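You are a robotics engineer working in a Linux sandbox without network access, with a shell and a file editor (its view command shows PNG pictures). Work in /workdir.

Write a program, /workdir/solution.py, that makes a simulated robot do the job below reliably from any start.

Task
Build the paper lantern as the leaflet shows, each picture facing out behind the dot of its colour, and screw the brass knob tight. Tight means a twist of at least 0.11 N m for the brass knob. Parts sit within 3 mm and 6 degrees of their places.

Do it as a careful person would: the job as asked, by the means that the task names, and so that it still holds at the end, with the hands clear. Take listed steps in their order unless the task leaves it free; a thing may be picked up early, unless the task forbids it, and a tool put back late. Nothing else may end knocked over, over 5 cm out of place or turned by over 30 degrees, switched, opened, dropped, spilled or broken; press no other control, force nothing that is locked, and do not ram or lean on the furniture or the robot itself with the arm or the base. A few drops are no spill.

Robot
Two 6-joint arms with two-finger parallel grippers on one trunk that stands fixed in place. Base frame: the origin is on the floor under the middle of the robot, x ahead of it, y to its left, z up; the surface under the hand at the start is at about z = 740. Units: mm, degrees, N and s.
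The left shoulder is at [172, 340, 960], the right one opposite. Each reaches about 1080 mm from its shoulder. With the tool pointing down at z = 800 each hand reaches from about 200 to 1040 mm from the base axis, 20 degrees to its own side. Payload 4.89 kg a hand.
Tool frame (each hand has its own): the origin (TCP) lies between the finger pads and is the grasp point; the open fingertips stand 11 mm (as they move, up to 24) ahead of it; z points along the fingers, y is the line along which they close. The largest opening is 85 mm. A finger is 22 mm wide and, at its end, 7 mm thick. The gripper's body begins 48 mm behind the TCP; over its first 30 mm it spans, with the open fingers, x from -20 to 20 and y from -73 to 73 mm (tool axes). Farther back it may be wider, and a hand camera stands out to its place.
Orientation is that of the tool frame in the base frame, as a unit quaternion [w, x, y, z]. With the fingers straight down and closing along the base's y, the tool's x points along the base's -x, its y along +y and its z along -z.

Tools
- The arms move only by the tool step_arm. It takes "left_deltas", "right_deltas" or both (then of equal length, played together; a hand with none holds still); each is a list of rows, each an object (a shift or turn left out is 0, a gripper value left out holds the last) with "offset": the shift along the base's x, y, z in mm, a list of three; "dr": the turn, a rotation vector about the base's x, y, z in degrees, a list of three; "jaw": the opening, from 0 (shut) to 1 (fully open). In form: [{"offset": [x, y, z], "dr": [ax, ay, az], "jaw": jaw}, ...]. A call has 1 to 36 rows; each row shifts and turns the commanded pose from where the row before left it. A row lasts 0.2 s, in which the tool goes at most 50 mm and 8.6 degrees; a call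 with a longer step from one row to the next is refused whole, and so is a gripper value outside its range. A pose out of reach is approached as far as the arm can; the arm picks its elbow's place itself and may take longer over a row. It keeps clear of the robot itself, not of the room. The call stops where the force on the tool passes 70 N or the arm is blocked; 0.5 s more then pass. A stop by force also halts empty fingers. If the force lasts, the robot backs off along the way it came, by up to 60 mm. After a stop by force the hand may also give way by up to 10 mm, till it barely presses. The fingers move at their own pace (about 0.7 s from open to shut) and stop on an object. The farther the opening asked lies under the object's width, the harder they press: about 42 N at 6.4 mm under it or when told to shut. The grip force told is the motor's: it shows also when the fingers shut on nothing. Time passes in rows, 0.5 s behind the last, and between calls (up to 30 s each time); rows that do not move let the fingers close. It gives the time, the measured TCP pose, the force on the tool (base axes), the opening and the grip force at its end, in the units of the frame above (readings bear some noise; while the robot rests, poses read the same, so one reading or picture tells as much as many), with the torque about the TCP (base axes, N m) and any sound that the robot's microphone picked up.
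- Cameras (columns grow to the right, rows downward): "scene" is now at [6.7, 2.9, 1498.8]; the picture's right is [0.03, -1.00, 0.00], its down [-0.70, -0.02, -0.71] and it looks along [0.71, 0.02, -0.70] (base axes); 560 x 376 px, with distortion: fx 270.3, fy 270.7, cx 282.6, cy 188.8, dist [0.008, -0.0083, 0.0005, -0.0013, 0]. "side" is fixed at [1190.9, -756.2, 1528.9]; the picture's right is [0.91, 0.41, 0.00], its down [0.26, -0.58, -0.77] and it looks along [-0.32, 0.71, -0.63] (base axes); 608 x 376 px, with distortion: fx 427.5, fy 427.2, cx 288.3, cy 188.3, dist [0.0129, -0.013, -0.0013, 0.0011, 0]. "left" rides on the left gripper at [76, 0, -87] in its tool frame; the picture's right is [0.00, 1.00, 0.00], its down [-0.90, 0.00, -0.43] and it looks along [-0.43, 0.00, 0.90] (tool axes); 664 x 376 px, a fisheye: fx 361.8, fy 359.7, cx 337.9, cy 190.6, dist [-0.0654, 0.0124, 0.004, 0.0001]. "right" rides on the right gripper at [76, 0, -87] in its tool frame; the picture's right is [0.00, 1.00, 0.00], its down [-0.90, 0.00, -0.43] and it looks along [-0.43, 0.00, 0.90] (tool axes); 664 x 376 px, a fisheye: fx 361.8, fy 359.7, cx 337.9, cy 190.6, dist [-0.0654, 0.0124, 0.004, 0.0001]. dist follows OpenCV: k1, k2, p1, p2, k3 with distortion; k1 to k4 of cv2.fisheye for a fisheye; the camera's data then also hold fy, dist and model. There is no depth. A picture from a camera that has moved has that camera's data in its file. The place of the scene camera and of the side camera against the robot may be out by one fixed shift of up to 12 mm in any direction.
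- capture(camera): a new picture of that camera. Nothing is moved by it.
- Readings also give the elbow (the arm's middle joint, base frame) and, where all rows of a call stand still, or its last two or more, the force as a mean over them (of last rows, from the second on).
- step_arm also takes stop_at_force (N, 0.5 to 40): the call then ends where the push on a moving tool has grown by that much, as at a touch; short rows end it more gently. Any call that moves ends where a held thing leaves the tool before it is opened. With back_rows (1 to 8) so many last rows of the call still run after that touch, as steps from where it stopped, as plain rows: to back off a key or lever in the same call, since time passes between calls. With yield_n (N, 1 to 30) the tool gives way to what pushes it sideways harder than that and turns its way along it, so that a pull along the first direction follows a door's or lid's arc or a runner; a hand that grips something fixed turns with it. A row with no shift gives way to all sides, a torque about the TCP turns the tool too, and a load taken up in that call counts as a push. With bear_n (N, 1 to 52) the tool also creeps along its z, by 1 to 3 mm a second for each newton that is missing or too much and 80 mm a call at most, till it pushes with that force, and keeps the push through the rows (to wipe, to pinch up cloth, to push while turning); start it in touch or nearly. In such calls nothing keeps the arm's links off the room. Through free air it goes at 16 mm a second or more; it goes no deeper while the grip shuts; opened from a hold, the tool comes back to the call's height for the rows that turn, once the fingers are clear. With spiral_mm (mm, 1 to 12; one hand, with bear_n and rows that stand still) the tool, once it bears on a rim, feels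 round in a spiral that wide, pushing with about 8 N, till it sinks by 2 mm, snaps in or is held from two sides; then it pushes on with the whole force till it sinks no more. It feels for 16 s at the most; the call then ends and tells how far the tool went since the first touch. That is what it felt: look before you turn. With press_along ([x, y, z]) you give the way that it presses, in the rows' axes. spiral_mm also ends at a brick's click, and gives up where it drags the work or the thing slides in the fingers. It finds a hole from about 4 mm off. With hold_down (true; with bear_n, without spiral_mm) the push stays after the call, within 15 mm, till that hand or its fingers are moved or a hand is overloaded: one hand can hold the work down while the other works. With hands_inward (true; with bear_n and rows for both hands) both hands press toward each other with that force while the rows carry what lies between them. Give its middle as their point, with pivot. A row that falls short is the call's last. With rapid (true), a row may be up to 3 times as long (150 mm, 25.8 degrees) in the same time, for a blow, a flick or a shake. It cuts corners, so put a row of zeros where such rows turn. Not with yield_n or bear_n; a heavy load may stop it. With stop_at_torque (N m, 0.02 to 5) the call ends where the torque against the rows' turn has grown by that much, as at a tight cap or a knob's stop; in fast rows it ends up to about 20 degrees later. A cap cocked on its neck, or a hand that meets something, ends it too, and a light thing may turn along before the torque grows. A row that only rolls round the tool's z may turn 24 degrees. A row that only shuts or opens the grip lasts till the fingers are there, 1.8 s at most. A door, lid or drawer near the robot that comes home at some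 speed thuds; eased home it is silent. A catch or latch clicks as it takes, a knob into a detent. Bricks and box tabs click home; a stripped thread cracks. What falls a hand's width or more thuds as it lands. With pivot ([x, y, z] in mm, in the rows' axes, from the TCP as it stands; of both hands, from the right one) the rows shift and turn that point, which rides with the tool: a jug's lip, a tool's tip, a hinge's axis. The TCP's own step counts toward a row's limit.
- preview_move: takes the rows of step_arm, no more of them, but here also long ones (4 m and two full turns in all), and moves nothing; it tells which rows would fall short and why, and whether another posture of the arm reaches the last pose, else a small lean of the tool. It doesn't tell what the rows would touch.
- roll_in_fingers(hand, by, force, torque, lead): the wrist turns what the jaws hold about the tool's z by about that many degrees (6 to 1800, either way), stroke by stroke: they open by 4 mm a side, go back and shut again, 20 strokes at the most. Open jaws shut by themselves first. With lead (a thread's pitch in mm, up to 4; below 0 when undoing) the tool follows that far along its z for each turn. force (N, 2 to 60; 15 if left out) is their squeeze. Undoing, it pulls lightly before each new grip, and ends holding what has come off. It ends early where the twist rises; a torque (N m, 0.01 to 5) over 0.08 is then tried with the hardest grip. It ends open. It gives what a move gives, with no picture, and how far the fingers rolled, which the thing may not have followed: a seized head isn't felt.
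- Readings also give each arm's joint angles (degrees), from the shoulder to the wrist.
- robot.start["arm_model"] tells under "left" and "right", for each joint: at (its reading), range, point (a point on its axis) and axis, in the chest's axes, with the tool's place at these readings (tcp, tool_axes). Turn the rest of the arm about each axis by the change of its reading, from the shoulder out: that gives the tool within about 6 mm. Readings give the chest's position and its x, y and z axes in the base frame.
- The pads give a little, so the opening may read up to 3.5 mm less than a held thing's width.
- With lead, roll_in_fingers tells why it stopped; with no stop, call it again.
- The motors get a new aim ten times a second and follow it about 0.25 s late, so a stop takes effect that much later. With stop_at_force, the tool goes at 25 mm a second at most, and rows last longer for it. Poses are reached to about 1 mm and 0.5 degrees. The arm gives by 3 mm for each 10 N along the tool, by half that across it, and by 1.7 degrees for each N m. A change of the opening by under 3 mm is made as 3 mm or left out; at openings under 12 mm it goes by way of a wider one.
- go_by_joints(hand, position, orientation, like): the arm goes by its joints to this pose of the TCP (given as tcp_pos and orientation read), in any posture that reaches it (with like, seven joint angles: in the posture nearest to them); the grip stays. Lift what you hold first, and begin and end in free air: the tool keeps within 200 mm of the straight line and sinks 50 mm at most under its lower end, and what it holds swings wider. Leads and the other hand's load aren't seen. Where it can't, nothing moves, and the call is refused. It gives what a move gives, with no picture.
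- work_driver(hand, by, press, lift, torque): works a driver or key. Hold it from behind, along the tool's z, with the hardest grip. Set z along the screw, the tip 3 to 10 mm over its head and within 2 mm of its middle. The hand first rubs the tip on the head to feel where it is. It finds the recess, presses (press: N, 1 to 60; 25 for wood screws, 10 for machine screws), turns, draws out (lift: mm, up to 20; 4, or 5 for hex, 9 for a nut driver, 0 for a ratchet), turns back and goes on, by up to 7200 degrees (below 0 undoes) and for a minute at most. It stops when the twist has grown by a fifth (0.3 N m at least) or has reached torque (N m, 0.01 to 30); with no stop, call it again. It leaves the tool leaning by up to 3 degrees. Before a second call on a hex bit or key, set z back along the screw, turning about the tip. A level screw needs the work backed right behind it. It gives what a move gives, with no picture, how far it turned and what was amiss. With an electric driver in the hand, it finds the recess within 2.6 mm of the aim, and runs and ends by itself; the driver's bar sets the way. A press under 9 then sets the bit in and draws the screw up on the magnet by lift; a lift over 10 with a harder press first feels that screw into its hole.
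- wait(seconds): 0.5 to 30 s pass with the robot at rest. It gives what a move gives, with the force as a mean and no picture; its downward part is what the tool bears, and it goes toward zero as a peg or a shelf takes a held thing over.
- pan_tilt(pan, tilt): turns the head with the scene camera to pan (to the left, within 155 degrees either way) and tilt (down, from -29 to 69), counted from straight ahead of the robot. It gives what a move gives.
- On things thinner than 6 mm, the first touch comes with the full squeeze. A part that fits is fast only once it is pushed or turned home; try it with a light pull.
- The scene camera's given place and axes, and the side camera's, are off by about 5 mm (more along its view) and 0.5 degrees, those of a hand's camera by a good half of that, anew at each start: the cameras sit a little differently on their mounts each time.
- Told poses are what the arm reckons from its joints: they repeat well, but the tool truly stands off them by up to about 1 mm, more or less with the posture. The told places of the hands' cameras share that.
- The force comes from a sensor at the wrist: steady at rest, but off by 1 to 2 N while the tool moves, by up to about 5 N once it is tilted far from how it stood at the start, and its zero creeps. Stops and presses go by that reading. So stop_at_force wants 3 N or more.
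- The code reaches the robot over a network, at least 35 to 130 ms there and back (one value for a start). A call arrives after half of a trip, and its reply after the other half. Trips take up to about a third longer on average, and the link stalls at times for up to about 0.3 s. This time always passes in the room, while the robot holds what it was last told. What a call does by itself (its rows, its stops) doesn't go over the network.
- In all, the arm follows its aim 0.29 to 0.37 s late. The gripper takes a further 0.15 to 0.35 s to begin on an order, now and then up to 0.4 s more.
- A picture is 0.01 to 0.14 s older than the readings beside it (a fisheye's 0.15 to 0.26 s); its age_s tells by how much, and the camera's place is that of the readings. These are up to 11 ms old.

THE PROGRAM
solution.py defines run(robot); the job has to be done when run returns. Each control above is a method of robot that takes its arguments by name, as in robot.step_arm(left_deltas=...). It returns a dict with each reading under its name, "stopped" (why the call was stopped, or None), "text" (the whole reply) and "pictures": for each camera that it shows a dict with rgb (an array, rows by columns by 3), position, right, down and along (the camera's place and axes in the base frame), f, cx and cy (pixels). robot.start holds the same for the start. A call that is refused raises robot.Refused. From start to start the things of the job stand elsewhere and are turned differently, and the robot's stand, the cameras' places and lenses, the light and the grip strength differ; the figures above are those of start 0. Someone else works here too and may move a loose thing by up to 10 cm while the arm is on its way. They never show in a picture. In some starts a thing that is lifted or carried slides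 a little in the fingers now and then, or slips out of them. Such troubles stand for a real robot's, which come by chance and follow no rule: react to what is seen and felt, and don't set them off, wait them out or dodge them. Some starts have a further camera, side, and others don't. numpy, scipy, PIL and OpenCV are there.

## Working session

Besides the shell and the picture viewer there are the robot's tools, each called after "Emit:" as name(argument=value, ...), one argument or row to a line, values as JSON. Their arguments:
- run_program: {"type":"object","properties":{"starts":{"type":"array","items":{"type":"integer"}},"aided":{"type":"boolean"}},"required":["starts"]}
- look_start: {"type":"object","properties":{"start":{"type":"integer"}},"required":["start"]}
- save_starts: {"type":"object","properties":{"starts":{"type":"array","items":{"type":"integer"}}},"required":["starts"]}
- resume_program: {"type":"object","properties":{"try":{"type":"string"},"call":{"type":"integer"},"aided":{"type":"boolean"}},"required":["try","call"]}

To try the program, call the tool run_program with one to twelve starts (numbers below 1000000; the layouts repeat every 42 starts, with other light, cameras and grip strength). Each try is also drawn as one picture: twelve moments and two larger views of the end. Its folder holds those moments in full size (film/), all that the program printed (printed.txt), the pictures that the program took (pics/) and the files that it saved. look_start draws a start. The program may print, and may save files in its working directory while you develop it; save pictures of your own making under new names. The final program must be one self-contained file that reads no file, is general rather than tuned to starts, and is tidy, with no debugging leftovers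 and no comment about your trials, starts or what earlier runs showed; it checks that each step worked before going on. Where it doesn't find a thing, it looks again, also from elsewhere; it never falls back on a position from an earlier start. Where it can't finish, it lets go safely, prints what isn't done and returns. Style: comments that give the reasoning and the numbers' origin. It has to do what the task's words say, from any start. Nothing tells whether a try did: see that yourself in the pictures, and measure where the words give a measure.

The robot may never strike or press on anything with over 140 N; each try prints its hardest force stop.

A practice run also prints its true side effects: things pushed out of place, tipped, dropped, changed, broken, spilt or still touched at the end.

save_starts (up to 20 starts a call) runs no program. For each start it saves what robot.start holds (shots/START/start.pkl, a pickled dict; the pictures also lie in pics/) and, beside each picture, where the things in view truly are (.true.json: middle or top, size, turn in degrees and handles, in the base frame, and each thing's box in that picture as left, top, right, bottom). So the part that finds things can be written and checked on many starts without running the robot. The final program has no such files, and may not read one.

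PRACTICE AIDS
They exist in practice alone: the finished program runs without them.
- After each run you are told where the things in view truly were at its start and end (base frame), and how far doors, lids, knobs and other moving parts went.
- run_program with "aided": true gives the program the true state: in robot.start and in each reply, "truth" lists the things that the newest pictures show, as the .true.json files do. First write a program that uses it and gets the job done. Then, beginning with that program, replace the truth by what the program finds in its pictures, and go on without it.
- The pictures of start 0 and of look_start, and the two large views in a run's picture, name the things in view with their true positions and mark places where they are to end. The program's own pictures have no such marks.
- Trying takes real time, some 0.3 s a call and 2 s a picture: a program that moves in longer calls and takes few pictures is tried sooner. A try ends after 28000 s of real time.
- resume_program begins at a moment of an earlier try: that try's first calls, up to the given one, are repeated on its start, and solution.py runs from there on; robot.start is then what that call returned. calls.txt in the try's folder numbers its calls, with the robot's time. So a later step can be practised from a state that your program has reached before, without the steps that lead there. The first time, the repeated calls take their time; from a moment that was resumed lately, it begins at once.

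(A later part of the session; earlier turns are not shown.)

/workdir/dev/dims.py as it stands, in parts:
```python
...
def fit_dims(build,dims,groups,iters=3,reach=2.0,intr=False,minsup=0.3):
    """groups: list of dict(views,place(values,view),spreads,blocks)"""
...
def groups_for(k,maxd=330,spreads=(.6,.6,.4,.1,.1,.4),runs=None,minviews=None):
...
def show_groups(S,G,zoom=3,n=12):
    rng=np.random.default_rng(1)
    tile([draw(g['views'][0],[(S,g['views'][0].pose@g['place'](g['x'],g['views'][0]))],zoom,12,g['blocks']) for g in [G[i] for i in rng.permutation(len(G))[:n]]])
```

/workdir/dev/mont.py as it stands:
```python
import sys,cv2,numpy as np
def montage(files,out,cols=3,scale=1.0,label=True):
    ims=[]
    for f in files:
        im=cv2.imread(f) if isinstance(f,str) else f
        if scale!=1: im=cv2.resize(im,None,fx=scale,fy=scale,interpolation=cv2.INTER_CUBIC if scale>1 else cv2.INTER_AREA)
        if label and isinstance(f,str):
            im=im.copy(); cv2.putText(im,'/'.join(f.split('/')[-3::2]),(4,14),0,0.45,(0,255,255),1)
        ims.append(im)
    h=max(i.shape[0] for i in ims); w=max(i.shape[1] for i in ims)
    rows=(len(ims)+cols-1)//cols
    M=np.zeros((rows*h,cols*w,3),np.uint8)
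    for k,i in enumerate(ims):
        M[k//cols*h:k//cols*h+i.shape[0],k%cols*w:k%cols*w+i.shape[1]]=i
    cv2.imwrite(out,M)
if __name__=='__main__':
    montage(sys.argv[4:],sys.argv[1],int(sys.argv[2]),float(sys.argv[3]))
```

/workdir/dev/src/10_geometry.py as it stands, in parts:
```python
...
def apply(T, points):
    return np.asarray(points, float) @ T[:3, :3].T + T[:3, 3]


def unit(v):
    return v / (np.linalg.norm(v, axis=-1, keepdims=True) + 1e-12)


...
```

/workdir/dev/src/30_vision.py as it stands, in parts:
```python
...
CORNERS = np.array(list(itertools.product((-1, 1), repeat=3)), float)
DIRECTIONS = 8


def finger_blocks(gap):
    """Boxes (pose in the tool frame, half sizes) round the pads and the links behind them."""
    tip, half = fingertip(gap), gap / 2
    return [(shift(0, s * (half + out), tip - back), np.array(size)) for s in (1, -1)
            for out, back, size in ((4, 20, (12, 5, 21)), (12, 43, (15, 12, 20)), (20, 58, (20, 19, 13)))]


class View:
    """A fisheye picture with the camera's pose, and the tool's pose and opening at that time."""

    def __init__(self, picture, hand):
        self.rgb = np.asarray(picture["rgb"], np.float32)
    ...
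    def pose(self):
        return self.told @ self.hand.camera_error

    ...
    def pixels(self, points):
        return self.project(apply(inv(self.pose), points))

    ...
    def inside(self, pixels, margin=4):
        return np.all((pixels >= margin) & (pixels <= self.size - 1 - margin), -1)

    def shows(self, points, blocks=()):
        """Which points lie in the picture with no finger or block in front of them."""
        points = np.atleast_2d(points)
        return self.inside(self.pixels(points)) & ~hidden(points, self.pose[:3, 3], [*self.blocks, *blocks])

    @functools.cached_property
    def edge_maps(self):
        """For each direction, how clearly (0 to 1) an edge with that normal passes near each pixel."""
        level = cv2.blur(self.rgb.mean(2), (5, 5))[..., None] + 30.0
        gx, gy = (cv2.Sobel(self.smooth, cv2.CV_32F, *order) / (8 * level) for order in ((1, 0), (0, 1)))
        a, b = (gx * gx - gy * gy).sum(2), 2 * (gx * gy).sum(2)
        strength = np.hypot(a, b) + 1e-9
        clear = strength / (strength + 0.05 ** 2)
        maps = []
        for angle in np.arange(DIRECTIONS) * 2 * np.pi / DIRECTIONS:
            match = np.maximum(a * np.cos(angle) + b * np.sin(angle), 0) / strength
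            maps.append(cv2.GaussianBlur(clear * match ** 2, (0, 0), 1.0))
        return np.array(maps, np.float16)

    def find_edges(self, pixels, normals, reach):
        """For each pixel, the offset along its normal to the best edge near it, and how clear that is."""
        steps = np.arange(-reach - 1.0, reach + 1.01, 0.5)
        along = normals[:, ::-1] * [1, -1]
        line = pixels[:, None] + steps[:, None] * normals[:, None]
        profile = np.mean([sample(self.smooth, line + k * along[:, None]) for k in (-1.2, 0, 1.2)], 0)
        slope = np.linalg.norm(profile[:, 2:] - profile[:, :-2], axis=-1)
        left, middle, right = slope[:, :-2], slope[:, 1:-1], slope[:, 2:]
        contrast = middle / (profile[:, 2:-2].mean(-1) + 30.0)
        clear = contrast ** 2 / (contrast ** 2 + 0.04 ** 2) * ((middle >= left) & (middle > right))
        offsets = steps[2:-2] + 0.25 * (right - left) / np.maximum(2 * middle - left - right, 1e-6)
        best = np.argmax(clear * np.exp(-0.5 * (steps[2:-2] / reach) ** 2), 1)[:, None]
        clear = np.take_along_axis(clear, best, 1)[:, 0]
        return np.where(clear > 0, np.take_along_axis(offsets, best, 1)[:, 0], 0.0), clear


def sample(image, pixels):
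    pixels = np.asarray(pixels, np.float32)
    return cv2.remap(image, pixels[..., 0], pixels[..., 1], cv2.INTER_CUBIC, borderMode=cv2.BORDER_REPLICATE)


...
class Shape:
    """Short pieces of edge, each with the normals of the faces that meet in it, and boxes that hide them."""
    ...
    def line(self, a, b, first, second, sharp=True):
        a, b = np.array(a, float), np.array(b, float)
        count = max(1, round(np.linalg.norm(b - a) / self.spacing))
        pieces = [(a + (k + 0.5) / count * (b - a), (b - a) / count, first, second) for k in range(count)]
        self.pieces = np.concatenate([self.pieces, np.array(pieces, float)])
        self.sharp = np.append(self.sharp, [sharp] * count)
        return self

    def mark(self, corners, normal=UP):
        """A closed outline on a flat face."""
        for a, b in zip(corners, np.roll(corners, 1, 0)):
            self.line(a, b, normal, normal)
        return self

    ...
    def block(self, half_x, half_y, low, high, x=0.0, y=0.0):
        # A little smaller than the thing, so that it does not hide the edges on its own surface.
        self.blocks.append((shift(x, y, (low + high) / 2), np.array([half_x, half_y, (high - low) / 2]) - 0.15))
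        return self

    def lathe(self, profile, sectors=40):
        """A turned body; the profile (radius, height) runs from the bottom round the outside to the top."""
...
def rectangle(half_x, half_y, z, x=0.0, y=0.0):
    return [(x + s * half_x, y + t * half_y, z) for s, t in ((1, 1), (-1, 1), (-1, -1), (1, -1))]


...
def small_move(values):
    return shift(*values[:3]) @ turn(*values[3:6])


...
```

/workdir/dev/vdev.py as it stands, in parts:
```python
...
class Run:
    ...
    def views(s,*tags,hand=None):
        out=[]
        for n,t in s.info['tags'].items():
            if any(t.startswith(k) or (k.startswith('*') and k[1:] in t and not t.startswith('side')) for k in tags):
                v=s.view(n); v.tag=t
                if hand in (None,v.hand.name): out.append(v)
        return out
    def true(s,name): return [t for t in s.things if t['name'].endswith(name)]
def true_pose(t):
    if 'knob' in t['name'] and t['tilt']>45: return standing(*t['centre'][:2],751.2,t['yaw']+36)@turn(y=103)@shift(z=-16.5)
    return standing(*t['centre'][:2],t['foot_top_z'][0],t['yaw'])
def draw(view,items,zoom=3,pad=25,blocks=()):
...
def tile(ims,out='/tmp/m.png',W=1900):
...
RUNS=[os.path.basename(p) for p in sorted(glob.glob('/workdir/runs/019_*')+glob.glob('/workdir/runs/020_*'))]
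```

View /tmp/m.png

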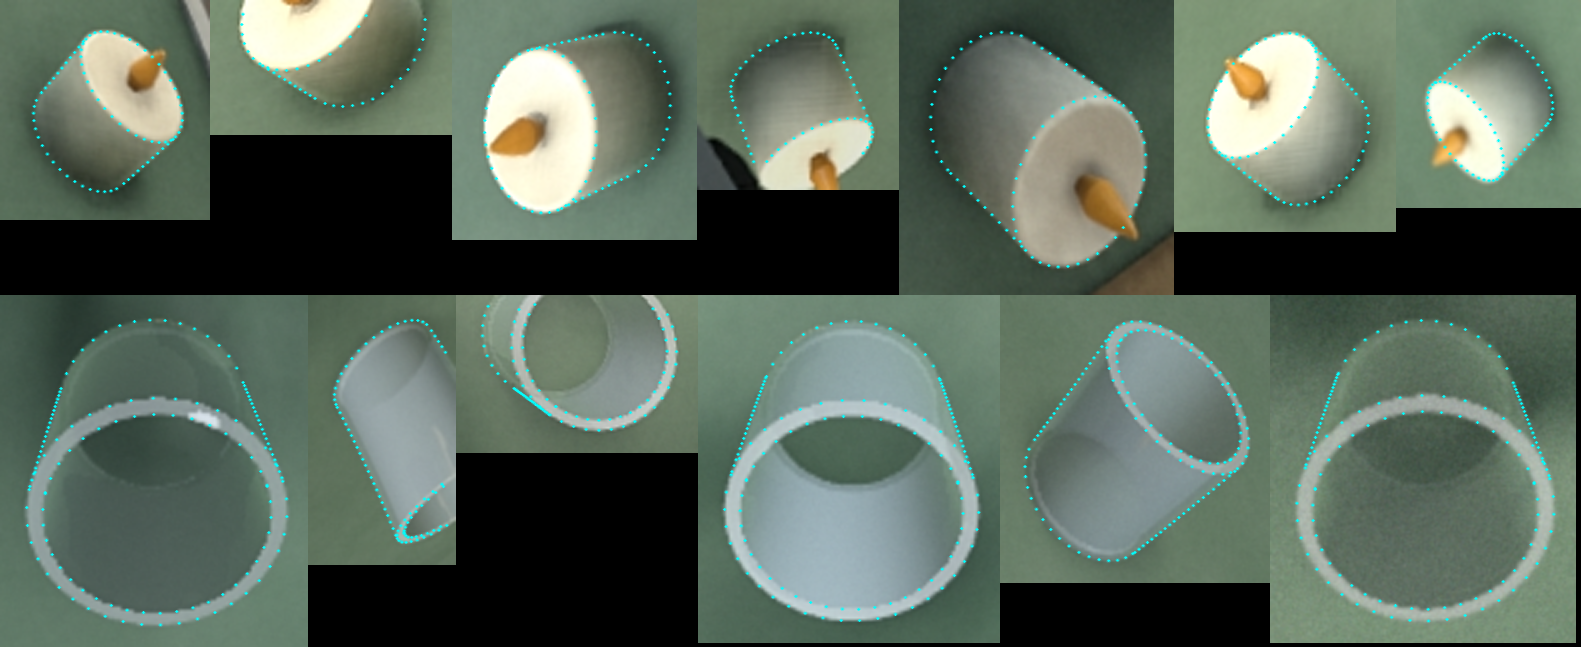

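```bash
cd /workdir/dev; cat > /tmp/a.py <<'E'
exec(open('/workdir/dev/vdev.py').read())
ims=[]
for name in RUNS[4:9]:
    r=Run(name)
    for v in r.views('side grooved','side post')[:2]:
        items=[(Shape().mark(rectangle(9,9,121)).mark(rectangle(.1,.1,11)),true_pose(t)) for t in r.true('post')]
        ims.append(draw(v,items,2.2,16))
tile(ims[:8])
print([(t['yaw']-r.true('post holder')[0]['yaw'],apply(inv(true_pose(r.true('post holder')[0])),t['centre'])) for t in r.true('post')])
E
python3 /tmp/a.py
```

```text
[(0.0, array([  0.07, -75.17,  72.  ])), (-90.0, array([  0.3 , -25.24,  72.  ])), (-180.0, array([ 0.53, 24.69, 72.  ])), (-90.0, array([ 0.77, 74.62, 72.  ]))]
```

View /tmp/m.png

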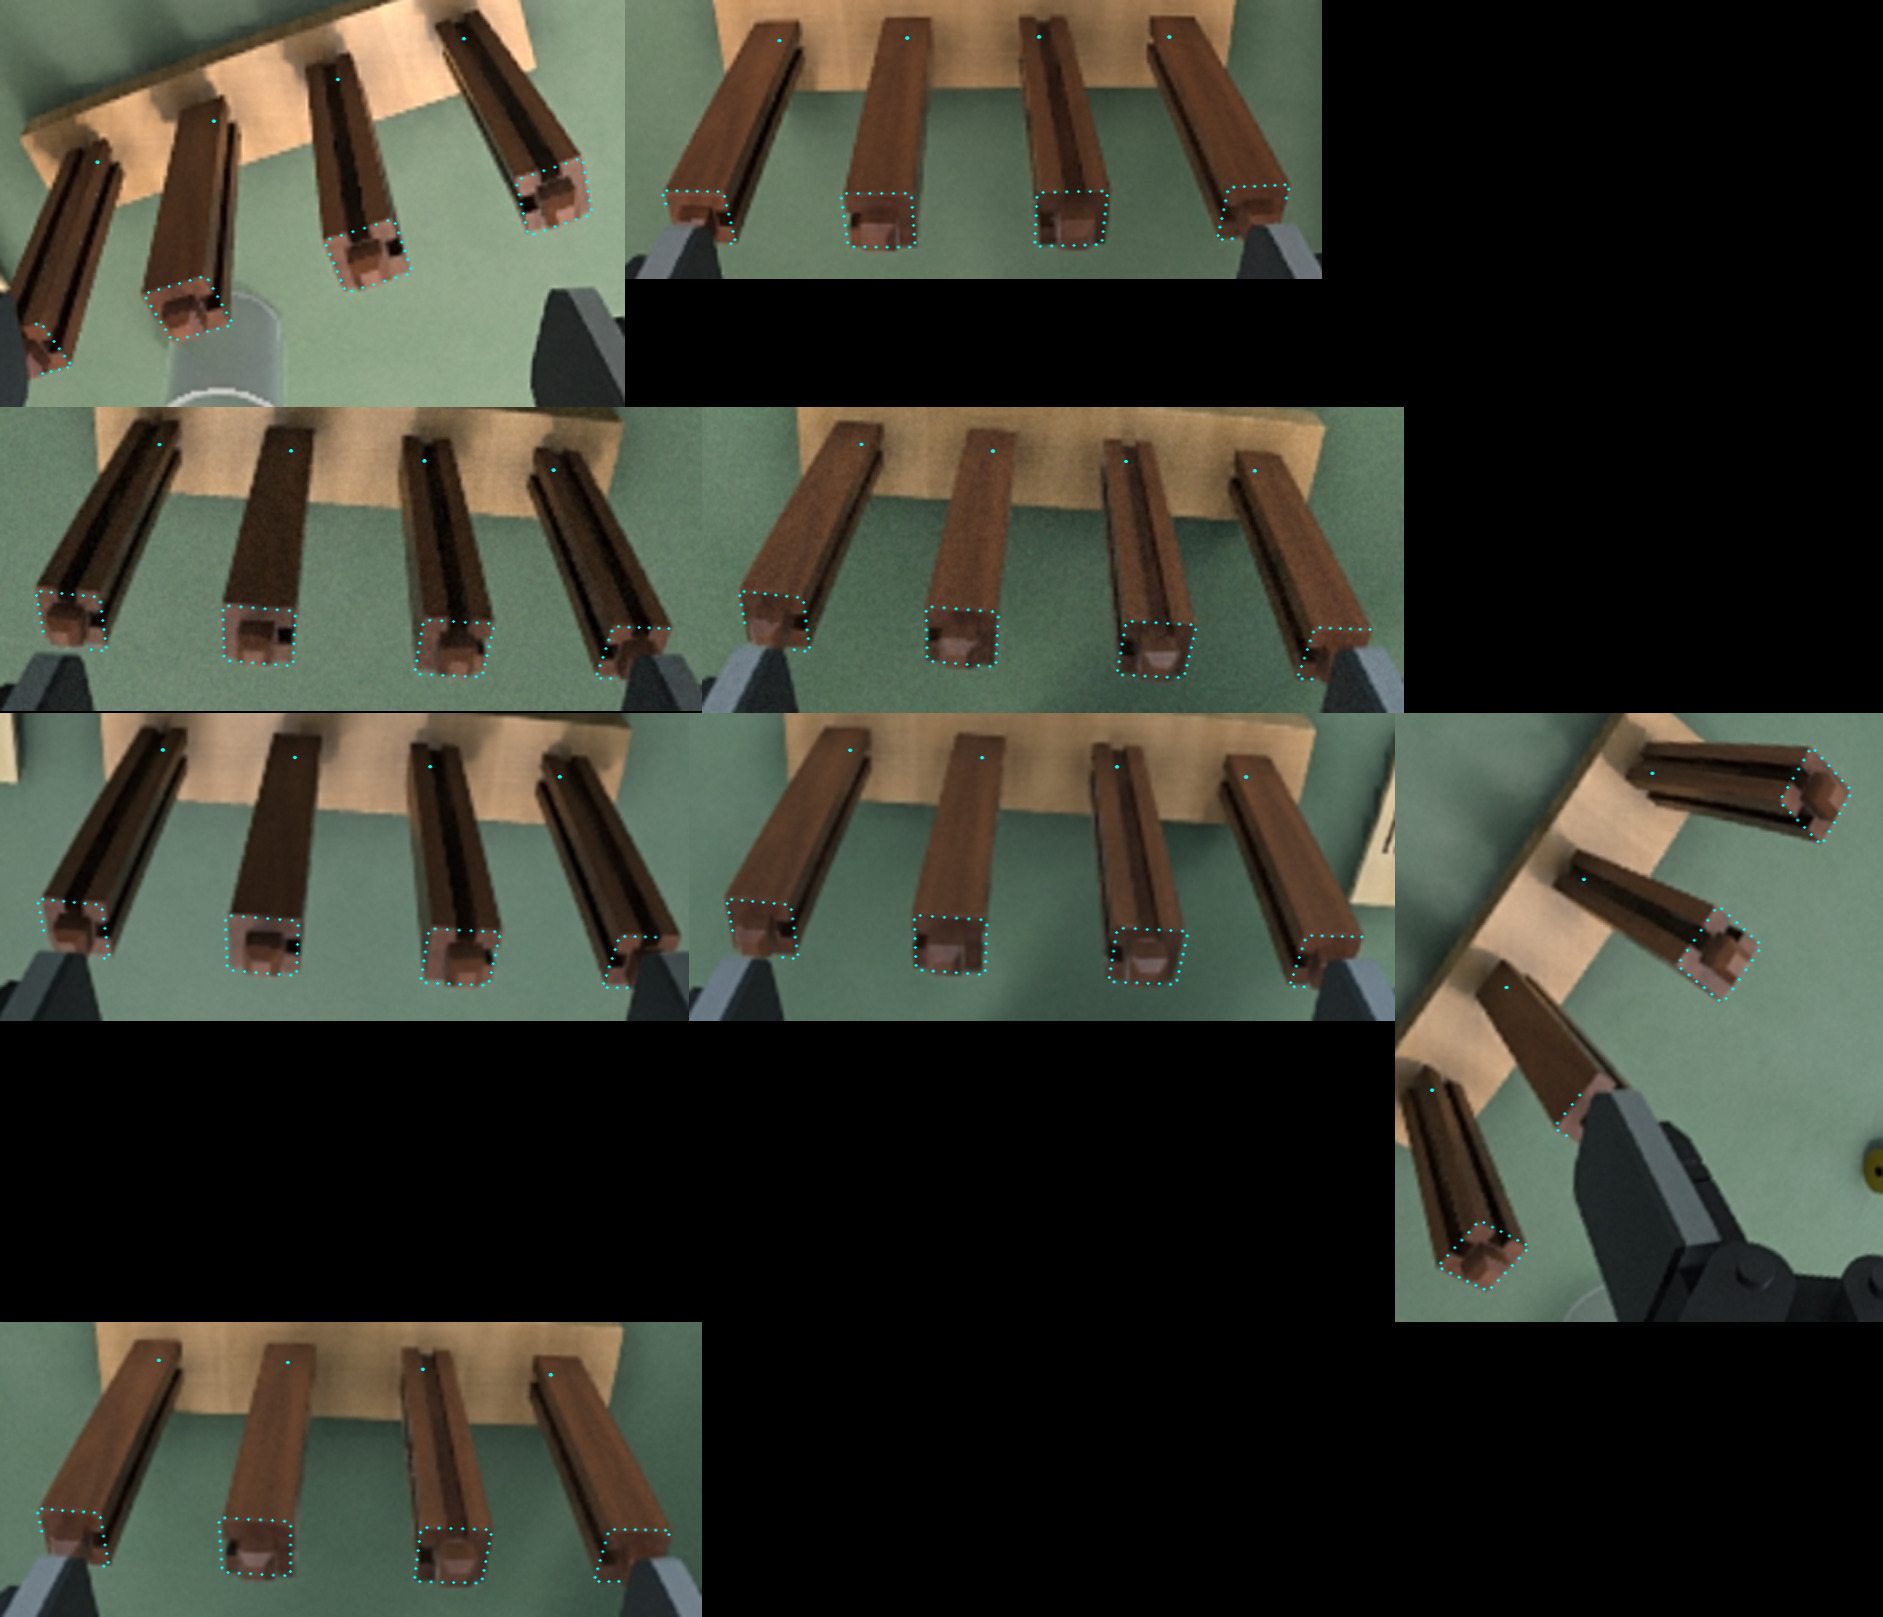

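```bash
cd /workdir/dev; cat > /tmp/a.py <<'E'
exec(open('/workdir/dev/dims.py').read())
ims=[]
def keep(S,G,z,n):
    show_groups(S,G,z,n); ims.append(cv2.imread('/tmp/m.png'))
def post(h,low,top,g,tip,tz):
    shape=Shape().box(h,h,low,top).mark(rectangle(tip,tip,tz))
    for q in QUARTERS[:2]:
        shape.add(Shape().line((h,g,low),(h,g,top),(1,0,0),(1,0,0)).line((h,-g,low),(h,-g,top),(1,0,0),(1,0,0)),q)
    return shape
G=groups_for('post',260,(.7,.7,.4,.3,.3,1),RUNS[4:]); G=[g for g in G if g['views'][0].tag.startswith('side')]
keep(fit_dims(post,dict(h=9,low=11,top=121,g=2.7,tip=2.5,tz=130),G,4),G,2.5,6)
def hold(a,b,top): return Shape().box(a,b,0,top)
G=groups_for('post holder'); fit_dims(hold,dict(a=22,b=100,top=18),G,3)
G=groups_for('panel holder'); keep(fit_dims(hold,dict(a=108,b=24,top=28),G,3),G,1.5,6)
tile(ims)
E
python3 /tmp/a.py
```

```text
post 160 views
h=8.88 low=11.23 top=121.13 g=2.67 tip=2.26 tz=130.48  sup 0.83 min 0.67 medres 0.30
h=8.88 low=11.07 top=120.93 g=2.68 tip=2.26 tz=130.35  sup 0.83 min 0.68 medres 0.25
h=8.88 low=11.10 top=120.94 g=2.68 tip=2.26 tz=130.37  sup 0.83 min 0.68 medres 0.24
h=8.88 low=11.09 top=120.93 g=2.68 tip=2.26 tz=130.37  sup 0.83 min 0.68 medres 0.24
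   sd [0.01 0.24 0.17 0.02 0.03 0.17]
post holder 16 views
a=22.33 b=100.96 top=15.17  sup 0.71 min 0.64 medres 0.42
a=22.31 b=100.95 top=15.25  sup 0.80 min 0.77 medres 0.19
a=22.31 b=100.95 top=15.24  sup 0.80 min 0.77 medres 0.19
   sd [0.02 0.06 0.08]
panel holder 24 views
a=108.73 b=24.15 top=26.10  sup 0.60 min 0.46 medres 0.36
a=108.93 b=24.19 top=25.48  sup 0.74 min 0.65 medres 0.22
a=108.97 b=24.18 top=25.50  sup 0.72 min 0.39 medres 0.17
   sd [0.05 0.02 0.05]
```

View /tmp/m.png

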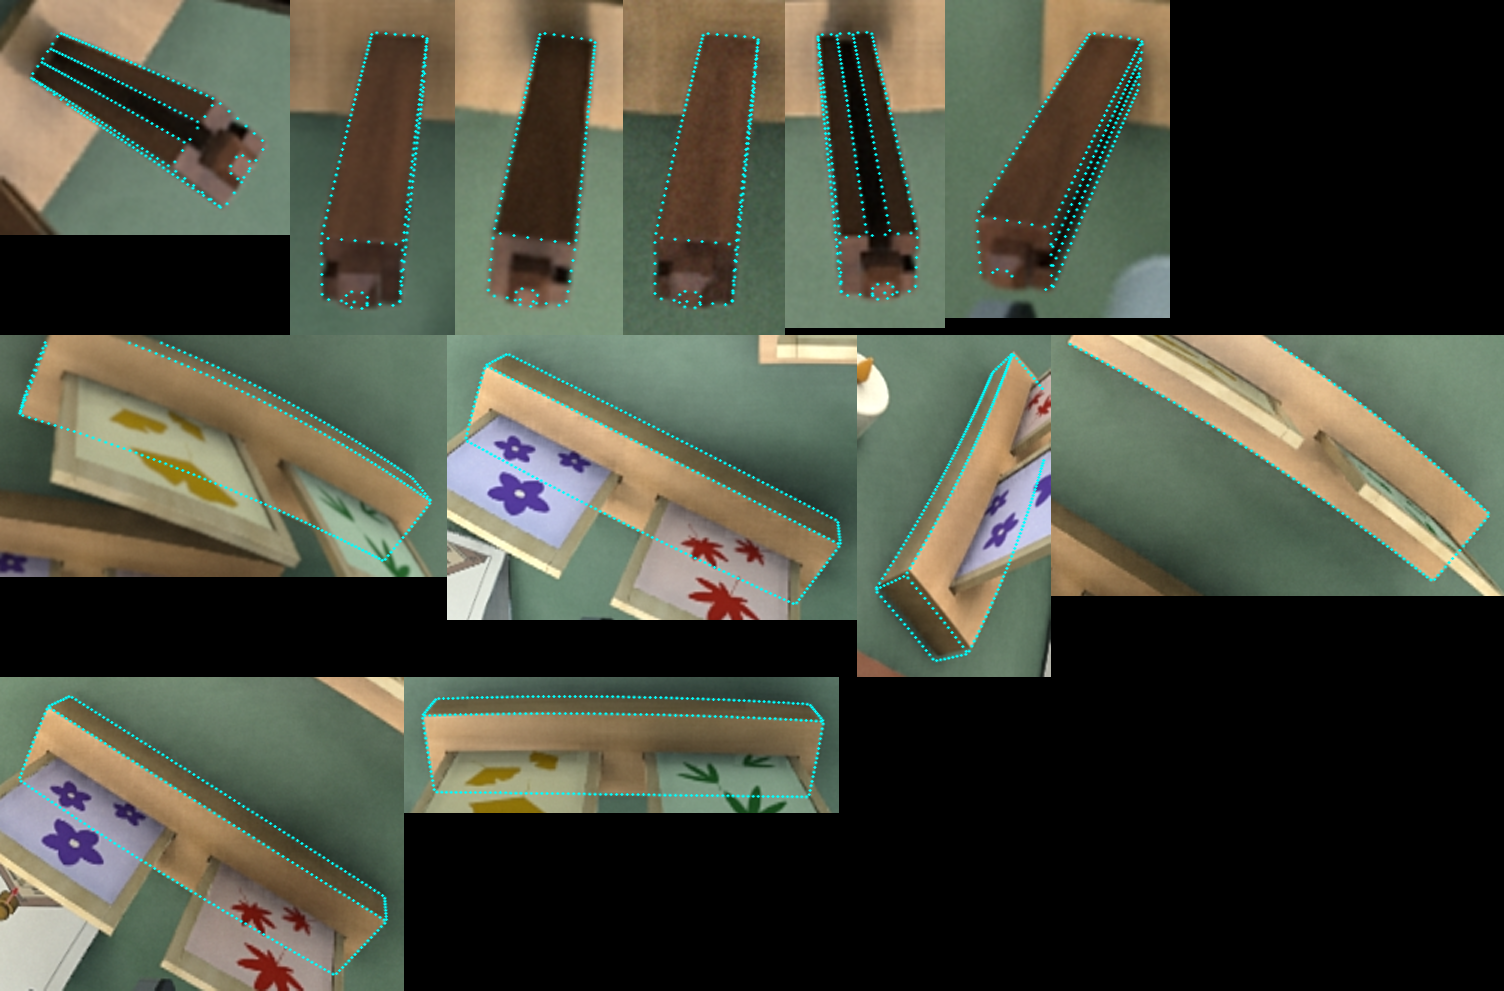

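```bash
cd /workdir/dev; cat > /tmp/a.py <<'E'
exec(open('/workdir/dev/dims.py').read())
ims=[]
def keep(S,G,z,n):
    show_groups(S,G,z,n); ims.append(cv2.imread('/tmp/m.png'))
def panel(a,b,top,w,t,lo):
    shape=Shape().box(a,b,20,top)
    for s in(1,-1): shape.mark([(x,s*b,z) for x,z in((w,lo),(w,t),(-w,t),(-w,lo))],(0,s,0))
    return shape.block(60,24,-6,19.5)
G=groups_for('panel',300,(.7,.7,.4,.5,.3,.6),RUNS[4:10])
S=fit_dims(panel,dict(a=42.5,b=2,top=108,w=35,t=100,lo=8),G,4)
keep(S,[g for g in G if g['views'][0].tag.startswith('side')],1.7,8)
keep(S,[g for g in G if 'panel' in g['views'][0].tag and not g['views'][0].tag.startswith('side')],1.5,8)
tile(ims)
r=Run(RUNS[5]); print([(t['name'],t['yaw']-h['yaw'],apply(inv(true_pose(h)),t['centre'])) for t in r.true('panel') for h in r.true('panel holder') if np.hypot(*(np.subtract(t['centre'],h['centre'])[:2]))<60])
E
python3 /tmp/a.py
```

```text
panel 83 views
a=42.53 b=2.12 top=107.52 w=35.64 t=99.49 lo=7.80  sup 0.75 min 0.58 medres 0.27
a=42.53 b=2.11 top=107.54 w=35.94 t=99.30 lo=7.57  sup 0.77 min 0.59 medres 0.24
a=42.51 b=2.11 top=107.56 w=36.06 t=99.12 lo=7.37  sup 0.78 min 0.55 medres 0.25
a=42.50 b=2.11 top=107.56 w=36.11 t=98.89 lo=7.20  sup 0.78 min 0.57 medres 0.25
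   sd [0.03 0.01 0.08 0.03 0.11 1.82]
[('yellow ginkgo panel', 0.0, array([54.22,  1.15, 60.  ])), ('red maple panel', 0.0, array([-53.46,   0.49,  60.  ])), ('green bamboo panel', 0.0, array([-53.71,   0.17,  60.  ])), ('purple violet panel', 0.0, array([54.45, -0.37, 60.  ]))]
```

View /tmp/m.png

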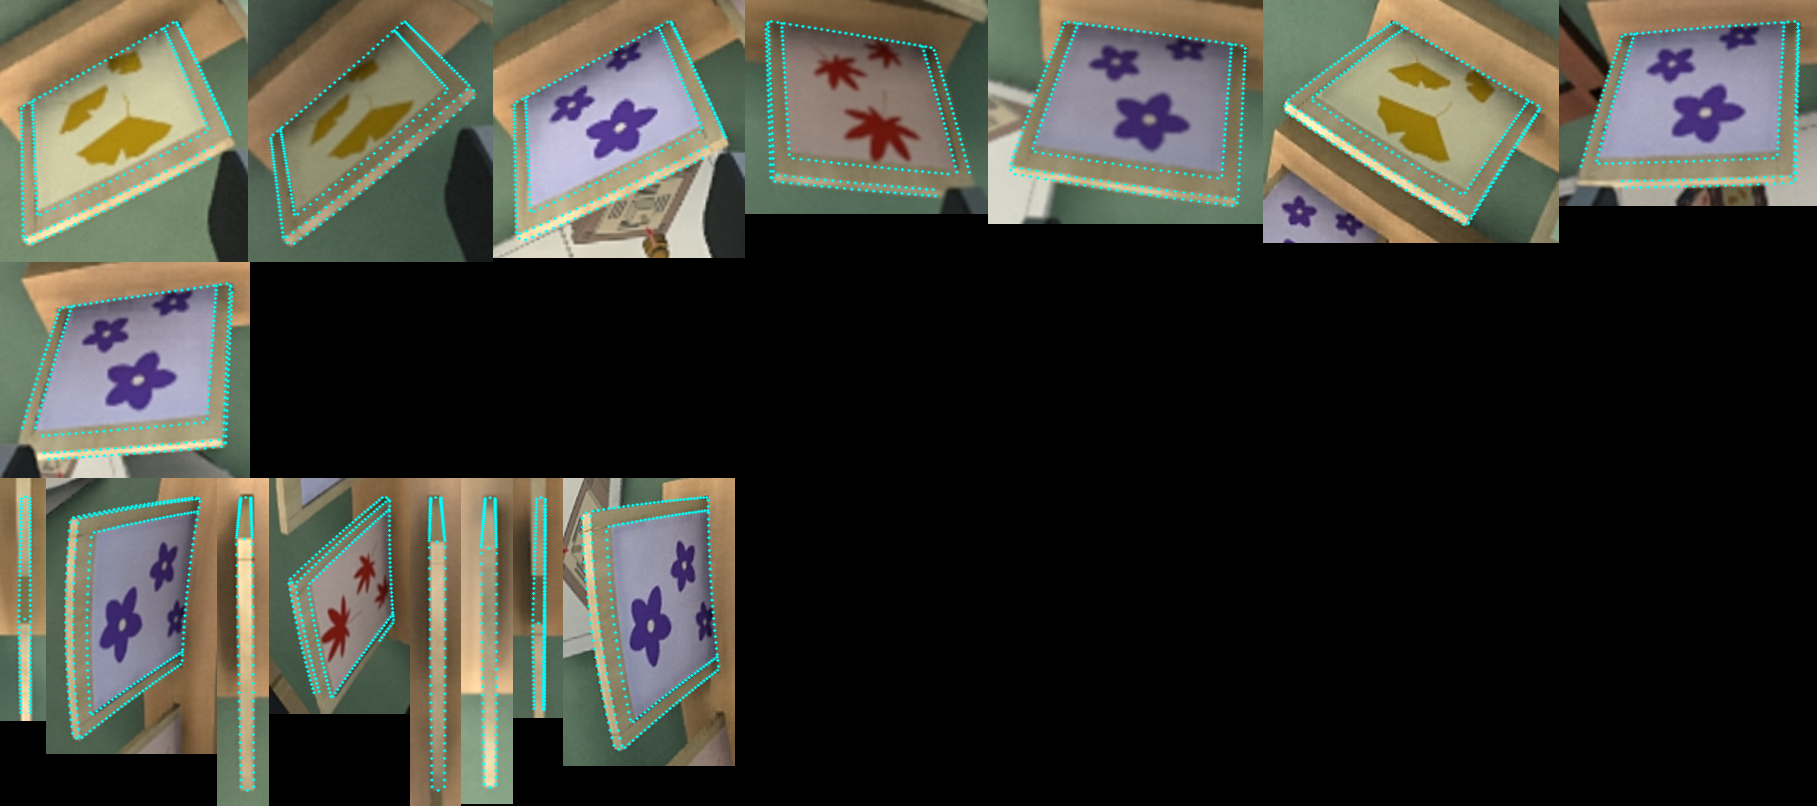

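```bash
cd /workdir/dev; cat > /tmp/a.py <<'E'
exec(open('/workdir/dev/dims.py').read())
def leaf(w,y0,z0,y1,z1,fw,fy):
    n=unit(np.array([0,-260,150.])); s=Shape(8)
    for k in(1,-1): s.mark([(w,y0,z0),(w,y1,z1),(-w,y1,z1),(-w,y0,z0)],k*n)
    return s.line((-fw,fy,3),(fw,fy,3),UP,UP)
G=[]
for name in RUNS:
    r=Run(name); T=true_pose(r.true('leaflet')[0])
    for v in r.views('survey'):
        if v.shows(T[:3,3]+[0,0,100])[0]: G.append(dict(views=[v],place=lambda x,v,T=T:inv(v.pose)@T@small_move(x),spreads=(1,1,.5,.1,.1,.5),blocks=()))
S=fit_dims(leaf,dict(w=210,y0=-96,z0=3,y1=52,z1=264,fw=168,fy=96),G,5,reach=6,minsup=0.1)
show_groups(S,G,0.9,9)
E
python3 /tmp/a.py
```

```text
w=210.00 y0=-96.35 z0=5.63 y1=52.53 z1=264.34 fw=167.59 fy=96.59  sup 0.82 min 0.58 medres 0.32
w=210.00 y0=-96.58 z0=5.48 y1=53.12 z1=265.27 fw=167.29 fy=96.72  sup 0.87 min 0.69 medres 0.19
w=210.00 y0=-96.58 z0=5.46 y1=54.09 z1=266.43 fw=167.27 fy=96.81  sup 0.89 min 0.67 medres 0.17
w=210.00 y0=-96.58 z0=5.45 y1=54.34 z1=266.67 fw=167.25 fy=96.79  sup 0.89 min 0.73 medres 0.17
w=210.00 y0=-96.58 z0=5.45 y1=54.29 z1=266.65 fw=167.24 fy=96.79  sup 0.89 min 0.73 medres 0.17
   sd [1.83 0.17 0.2  0.19 0.17 1.82 0.16]
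```

View /tmp/m.png

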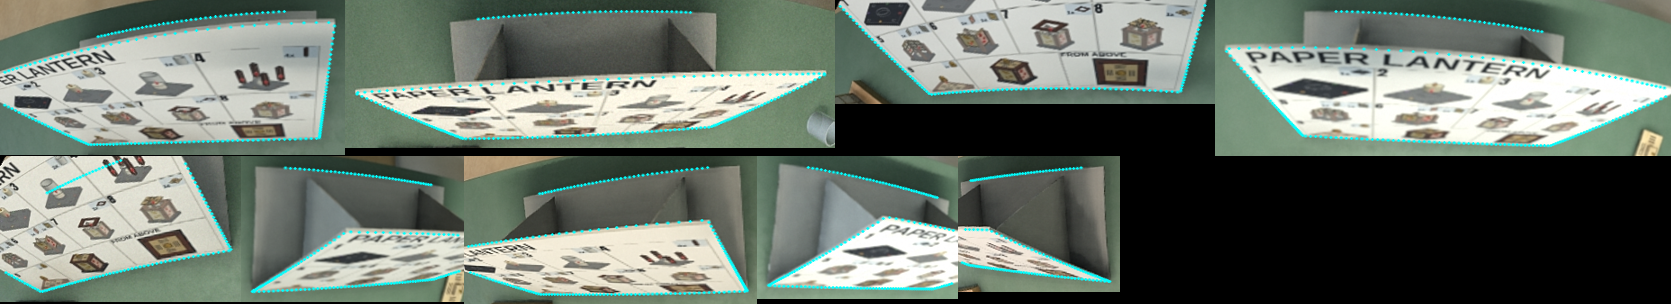

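```bash
cd /workdir/dev; cat > /tmp/a.py <<'E'
exec(open('/workdir/dev/vdev.py').read())
rng=np.random.default_rng(0)
def pts(k,n=60):
    a=rng.uniform(-1,1,(n,2)); z=lambda p,h:np.c_[p,np.full(len(p),h)]
    if k=='base': return z(a*40,17.5)
    if k=='frame': return z(np.c_[a[:,0]*36,np.sign(a[:,1])*49],10.5)
    if k=='lid': return z(np.sign(a)*28+a*8,12)
    if k=='candle': return z(unit(a)*13,32)
    if k=='chimney': return z(unit(a)*25.8,66)
    if k=='knob': return np.c_[a*4,rng.uniform(4,24,n)]
    if k=='post': return np.c_[a*3,rng.uniform(30,110,n)]
    if k=='panel': return np.c_[a[:,0]*35,0*a[:,0],rng.uniform(30,95,n)]
    if k=='post holder': return z(np.c_[np.sign(a[:,0])*16,a[:,1]*95],15)
    if k=='panel holder': return z(np.c_[a[:,0]*100,np.sign(a[:,1])*15],25.5)
    if k=='leaflet': s=a[:,1]*.45+.5; return np.c_[a[:,0]*200,-96+150*s,5+260*s]
K=['base','frame','post','lid','post holder','panel holder','panel','candle','chimney','knob','leaflet']
D={k:[] for k in K+['table']}; tabs=[]
for name in RUNS:
    r=Run(name)
    for v in r.views('survey'):
        R,G,B=v.smooth.transpose(2,0,1); tab=np.median(v.smooth[(G>R+4)&(G>B+4)],0); tabs.append(tab)
        f=lambda c:np.log((c+6)/(tab+6))
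        for k in K:
            for t in r.true(k):
                P=apply(true_pose(t),pts(k)); P=P[v.shows(P)]
                if len(P): D[k].append(f(sample(v.smooth,v.pixels(P)[None])[0].clip(0)))
        P=np.c_[rng.uniform(500,1000,300),rng.uniform(-500,500,300),np.full(300,740)]
        P=P[v.shows(P)&np.all([np.hypot(*(P[:,:2]-t['centre'][:2]).T)>(330 if 'leaf' in t['name'] else 130) for t in r.things],0)]
        if len(P): D['table'].append(f(sample(v.smooth,v.pixels(P)[None])[0].clip(0)))
print(np.percentile(tabs,[0,50,100],0))
for k,d in D.items():
    d=np.concatenate(d); c=np.c_[d[:,0]-d[:,1],d[:,2]-d[:,1],d[:,1]]
    print('%13s'%k,*['%s %s'%(n,np.percentile(c[:,i],[3,15,50,85,97])) for i,n in enumerate(('R/G','B/G','G'))])
E
python3 /tmp/a.py
```

```text
[[ 82.82 100.36  85.84]
 [108.44 130.03 108.16]
 [132.46 157.02 130.77]]
         base R/G [0.09 0.11 0.14 0.15 0.16] B/G [0.2  0.22 0.23 0.25 0.28] G [-1.43 -0.81 -0.65 -0.54 -0.44]
        frame R/G [0.33 0.39 0.5  0.55 0.57] B/G [-0.12 -0.08 -0.03  0.07  0.15] G [-0.44 -0.37 -0.26 -0.11  0.01]
         post R/G [0.36 0.43 0.51 0.56 0.58] B/G [-0.28 -0.22 -0.15 -0.08  0.03] G [-1.62 -1.32 -0.93 -0.69 -0.48]
          lid R/G [0.17 0.25 0.27 0.29 0.3 ] B/G [-0.11 -0.1  -0.08 -0.05 -0.03] G [0.24 0.42 0.48 0.52 0.56]
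  post holder R/G [0.35 0.37 0.4  0.51 0.58] B/G [-0.28 -0.2  -0.16 -0.12 -0.04] G [-1.44 -0.97 -0.04  0.14  0.24]
 panel holder R/G [0.2  0.25 0.37 0.41 0.42] B/G [-0.19 -0.16 -0.11 -0.02  0.11] G [-0.53 -0.25  0.07  0.21  0.34]
        panel R/G [0.12 0.2  0.24 0.29 0.36] B/G [-0.18 -0.1  -0.03  0.04  0.35] G [-0.78 -0.5  -0.19  0.1   0.31]
       candle R/G [0.14 0.16 0.19 0.22 0.28] B/G [-0.06  0.03  0.06  0.1   0.16] G [0.31 0.49 0.58 0.65 0.71]
      chimney R/G [-0.02  0.06  0.09  0.11  0.12] B/G [-0.01  0.08  0.12  0.16  0.19] G [-0.02  0.12  0.24  0.34  0.41]
         knob R/G [0.23 0.29 0.35 0.41 0.48] B/G [-1.37 -1.08 -0.84 -0.5  -0.23] G [-0.72 -0.49 -0.17  0.15  0.42]
      leaflet R/G [0.15 0.17 0.18 0.24 0.38] B/G [-0.1   0.06  0.11  0.13  0.16] G [-0.66 -0.08  0.45  0.55  0.61]
        table R/G [-0.05 -0.02 -0.    0.01  0.03] B/G [-0.03 -0.02 -0.01  0.01  0.06] G [-0.22 -0.08  0.04  0.1   0.15]
```

```bash
cd /workdir/dev; python3 - <<'E'
s=open('src/30_vision.py').read()
s=s.replace('''DIRECTIONS = 8
''','''DIRECTIONS = 8
# Measured colours as log(red / green), log(blue / green) and log(green) against the table's: mean and spread.
MATERIALS = {
    "table": ((0.0, 0.01, -0.05), (0.03, 0.035, 0.3)),
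    "slate": ((0.13, 0.22, -0.8), (0.04, 0.05, 0.4)),
    "dark wood": ((0.49, -0.08, -0.7), (0.07, 0.11, 0.45)),
    "holder": ((0.39, -0.14, 0.0), (0.04, 0.06, 0.25)),
    "pale wood": ((0.27, -0.08, 0.35), (0.04, 0.05, 0.25)),
    "white": ((0.18, 0.08, 0.45), (0.04, 0.05, 0.2)),
    "glass": ((0.09, 0.12, 0.22), (0.04, 0.05, 0.2)),
    "brass": ((0.35, -0.85, -0.15), (0.09, 0.28, 0.45)),
    "other": ((0.2, 0.0, -0.3), (0.3, 0.4, 0.8)),
}
''')
s=s.replace('''    @functools.cached_property
    def edge_maps''','''    @functools.cached_property
    def tints(self):
        """Colours against the green table's, which takes out the light and the camera's colour cast."""
        greenness = self.smooth[..., 1] - self.smooth[..., ::2].max(2)
        table = np.median(self.smooth[greenness >= min(5.0, np.percentile(greenness, 95))], 0)
        red, green, blue = np.log((self.smooth + 6) / (table + 6)).transpose(2, 0, 1)
        return np.stack([red - green, blue - green, green], -1)

    @functools.cached_property
    def materials(self):
        """How likely each pixel is to show each material."""
        odds = np.array([np.exp(-0.5 * (((self.tints - np.float32(mean)) / np.float32(spread)) ** 2).sum(2))
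                         / np.prod(spread, dtype=np.float32) for mean, spread in MATERIALS.values()])
        return dict(zip(MATERIALS, (odds / (odds.sum(0) + 1e-9)).astype(np.float16)))

    def shares(self, points, materials):
        """How likely each point is to show one of the materials."""
        u, v = np.clip(self.pixels(points) + 0.5, 0, self.size - 1).astype(int).T
        return sum(self.materials[name][v, u].astype(float) for name in materials)

    @functools.cached_property
    def edge_maps''')
open('src/30_vision.py','w').write(s)
E
cat > /tmp/a.py <<'E'
exec(open('/workdir/dev/vdev.py').read())
col=np.array([(0,120,0),(120,40,40),(0,0,160),(0,140,255),(120,255,255),(255,255,255),(255,200,100),(255,0,255),(0,0,0)],float)
ims=[]
for name in RUNS[0:12:3]:
    r=Run(name)
    for v in [r.views('survey')[i] for i in (1,2,5)]:
        t0=time.time(); m=np.array(list(v.materials.values()),float); ims.append(cv2.resize(np.einsum('kij,kc->ijc',m,col).astype(np.uint8),None,fx=.9,fy=.9))
print(time.time()-t0); tile(ims)
E
python3 /tmp/a.py
```

```text
0.24251246452331543
```

View /tmp/m.png

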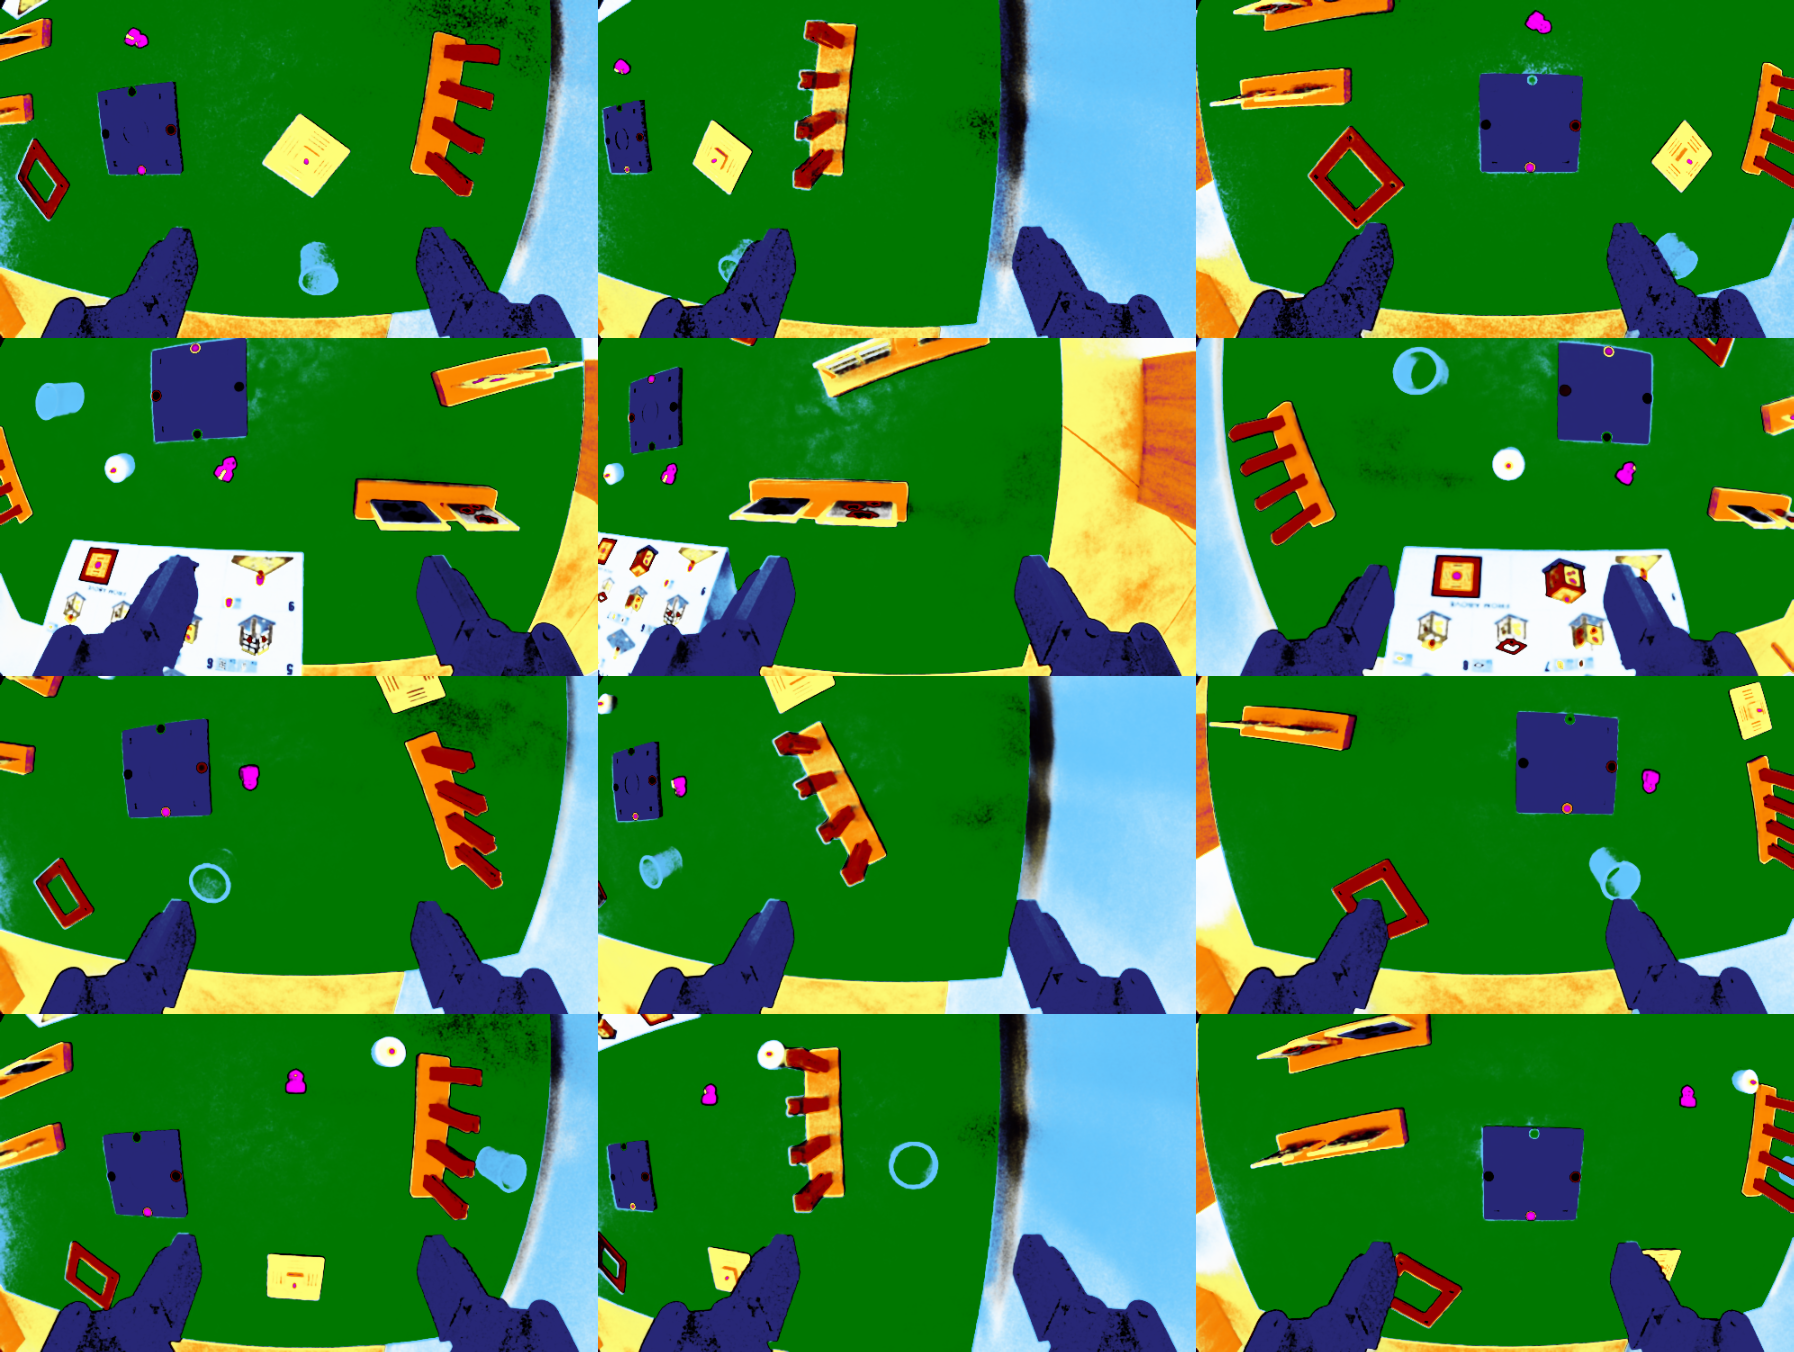

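```bash
cd /workdir/dev; cat > /tmp/a.py <<'E'
exec(open('/workdir/dev/dims.py').read())
def knob(r0,h0,r1,h1,r2,r3,r4,r5,r6,top):
    return Shape(2.0).lathe([(0,0),(r0,0),(r0,h0),(r1,h0),(r1,h1),(r2,18),(r3,21),(r4,24),(r5,27),(r6,30),(0,top)],28)
G=groups_for('knob',260,(.7,.7,.7,1,1,0))
S=fit_dims(knob,dict(r0=12.4,h0=12,r1=5.5,h1=15,r2=8,r3=9.4,r4=9.2,r5=7.6,r6=4,top=33),G,5)
show_groups(S,sorted(G,key=lambda g:np.linalg.norm(g['views'][0].pose[:3,3]-g['T'][:3,3]))[:18],4,18)
E
python3 /tmp/a.py
```

```text
knob 66 views
r0=12.36 h0=12.00 r1=5.44 h1=14.57 r2=8.30 r3=9.93 r4=9.32 r5=7.66 r6=4.00 top=33.00  sup 0.72 min 0.59 medres 0.35
r0=12.35 h0=12.09 r1=5.37 h1=14.41 r2=8.50 r3=10.12 r4=9.35 r5=7.72 r6=4.00 top=33.00  sup 0.75 min 0.60 medres 0.31
r0=12.35 h0=12.10 r1=5.27 h1=14.25 r2=8.56 r3=10.16 r4=9.34 r5=7.73 r6=4.00 top=33.00  sup 0.76 min 0.58 medres 0.29
r0=12.35 h0=12.10 r1=5.18 h1=14.11 r2=8.58 r3=10.17 r4=9.34 r5=7.74 r6=4.00 top=33.00  sup 0.76 min 0.58 medres 0.29
r0=12.34 h0=12.10 r1=5.07 h1=13.99 r2=8.58 r3=10.17 r4=9.33 r5=7.74 r6=4.00 top=33.00  sup 0.76 min 0.59 medres 0.29
   sd [0.02 0.02 0.05 0.12 0.06 0.04 0.05 0.05 1.83 1.83]
```

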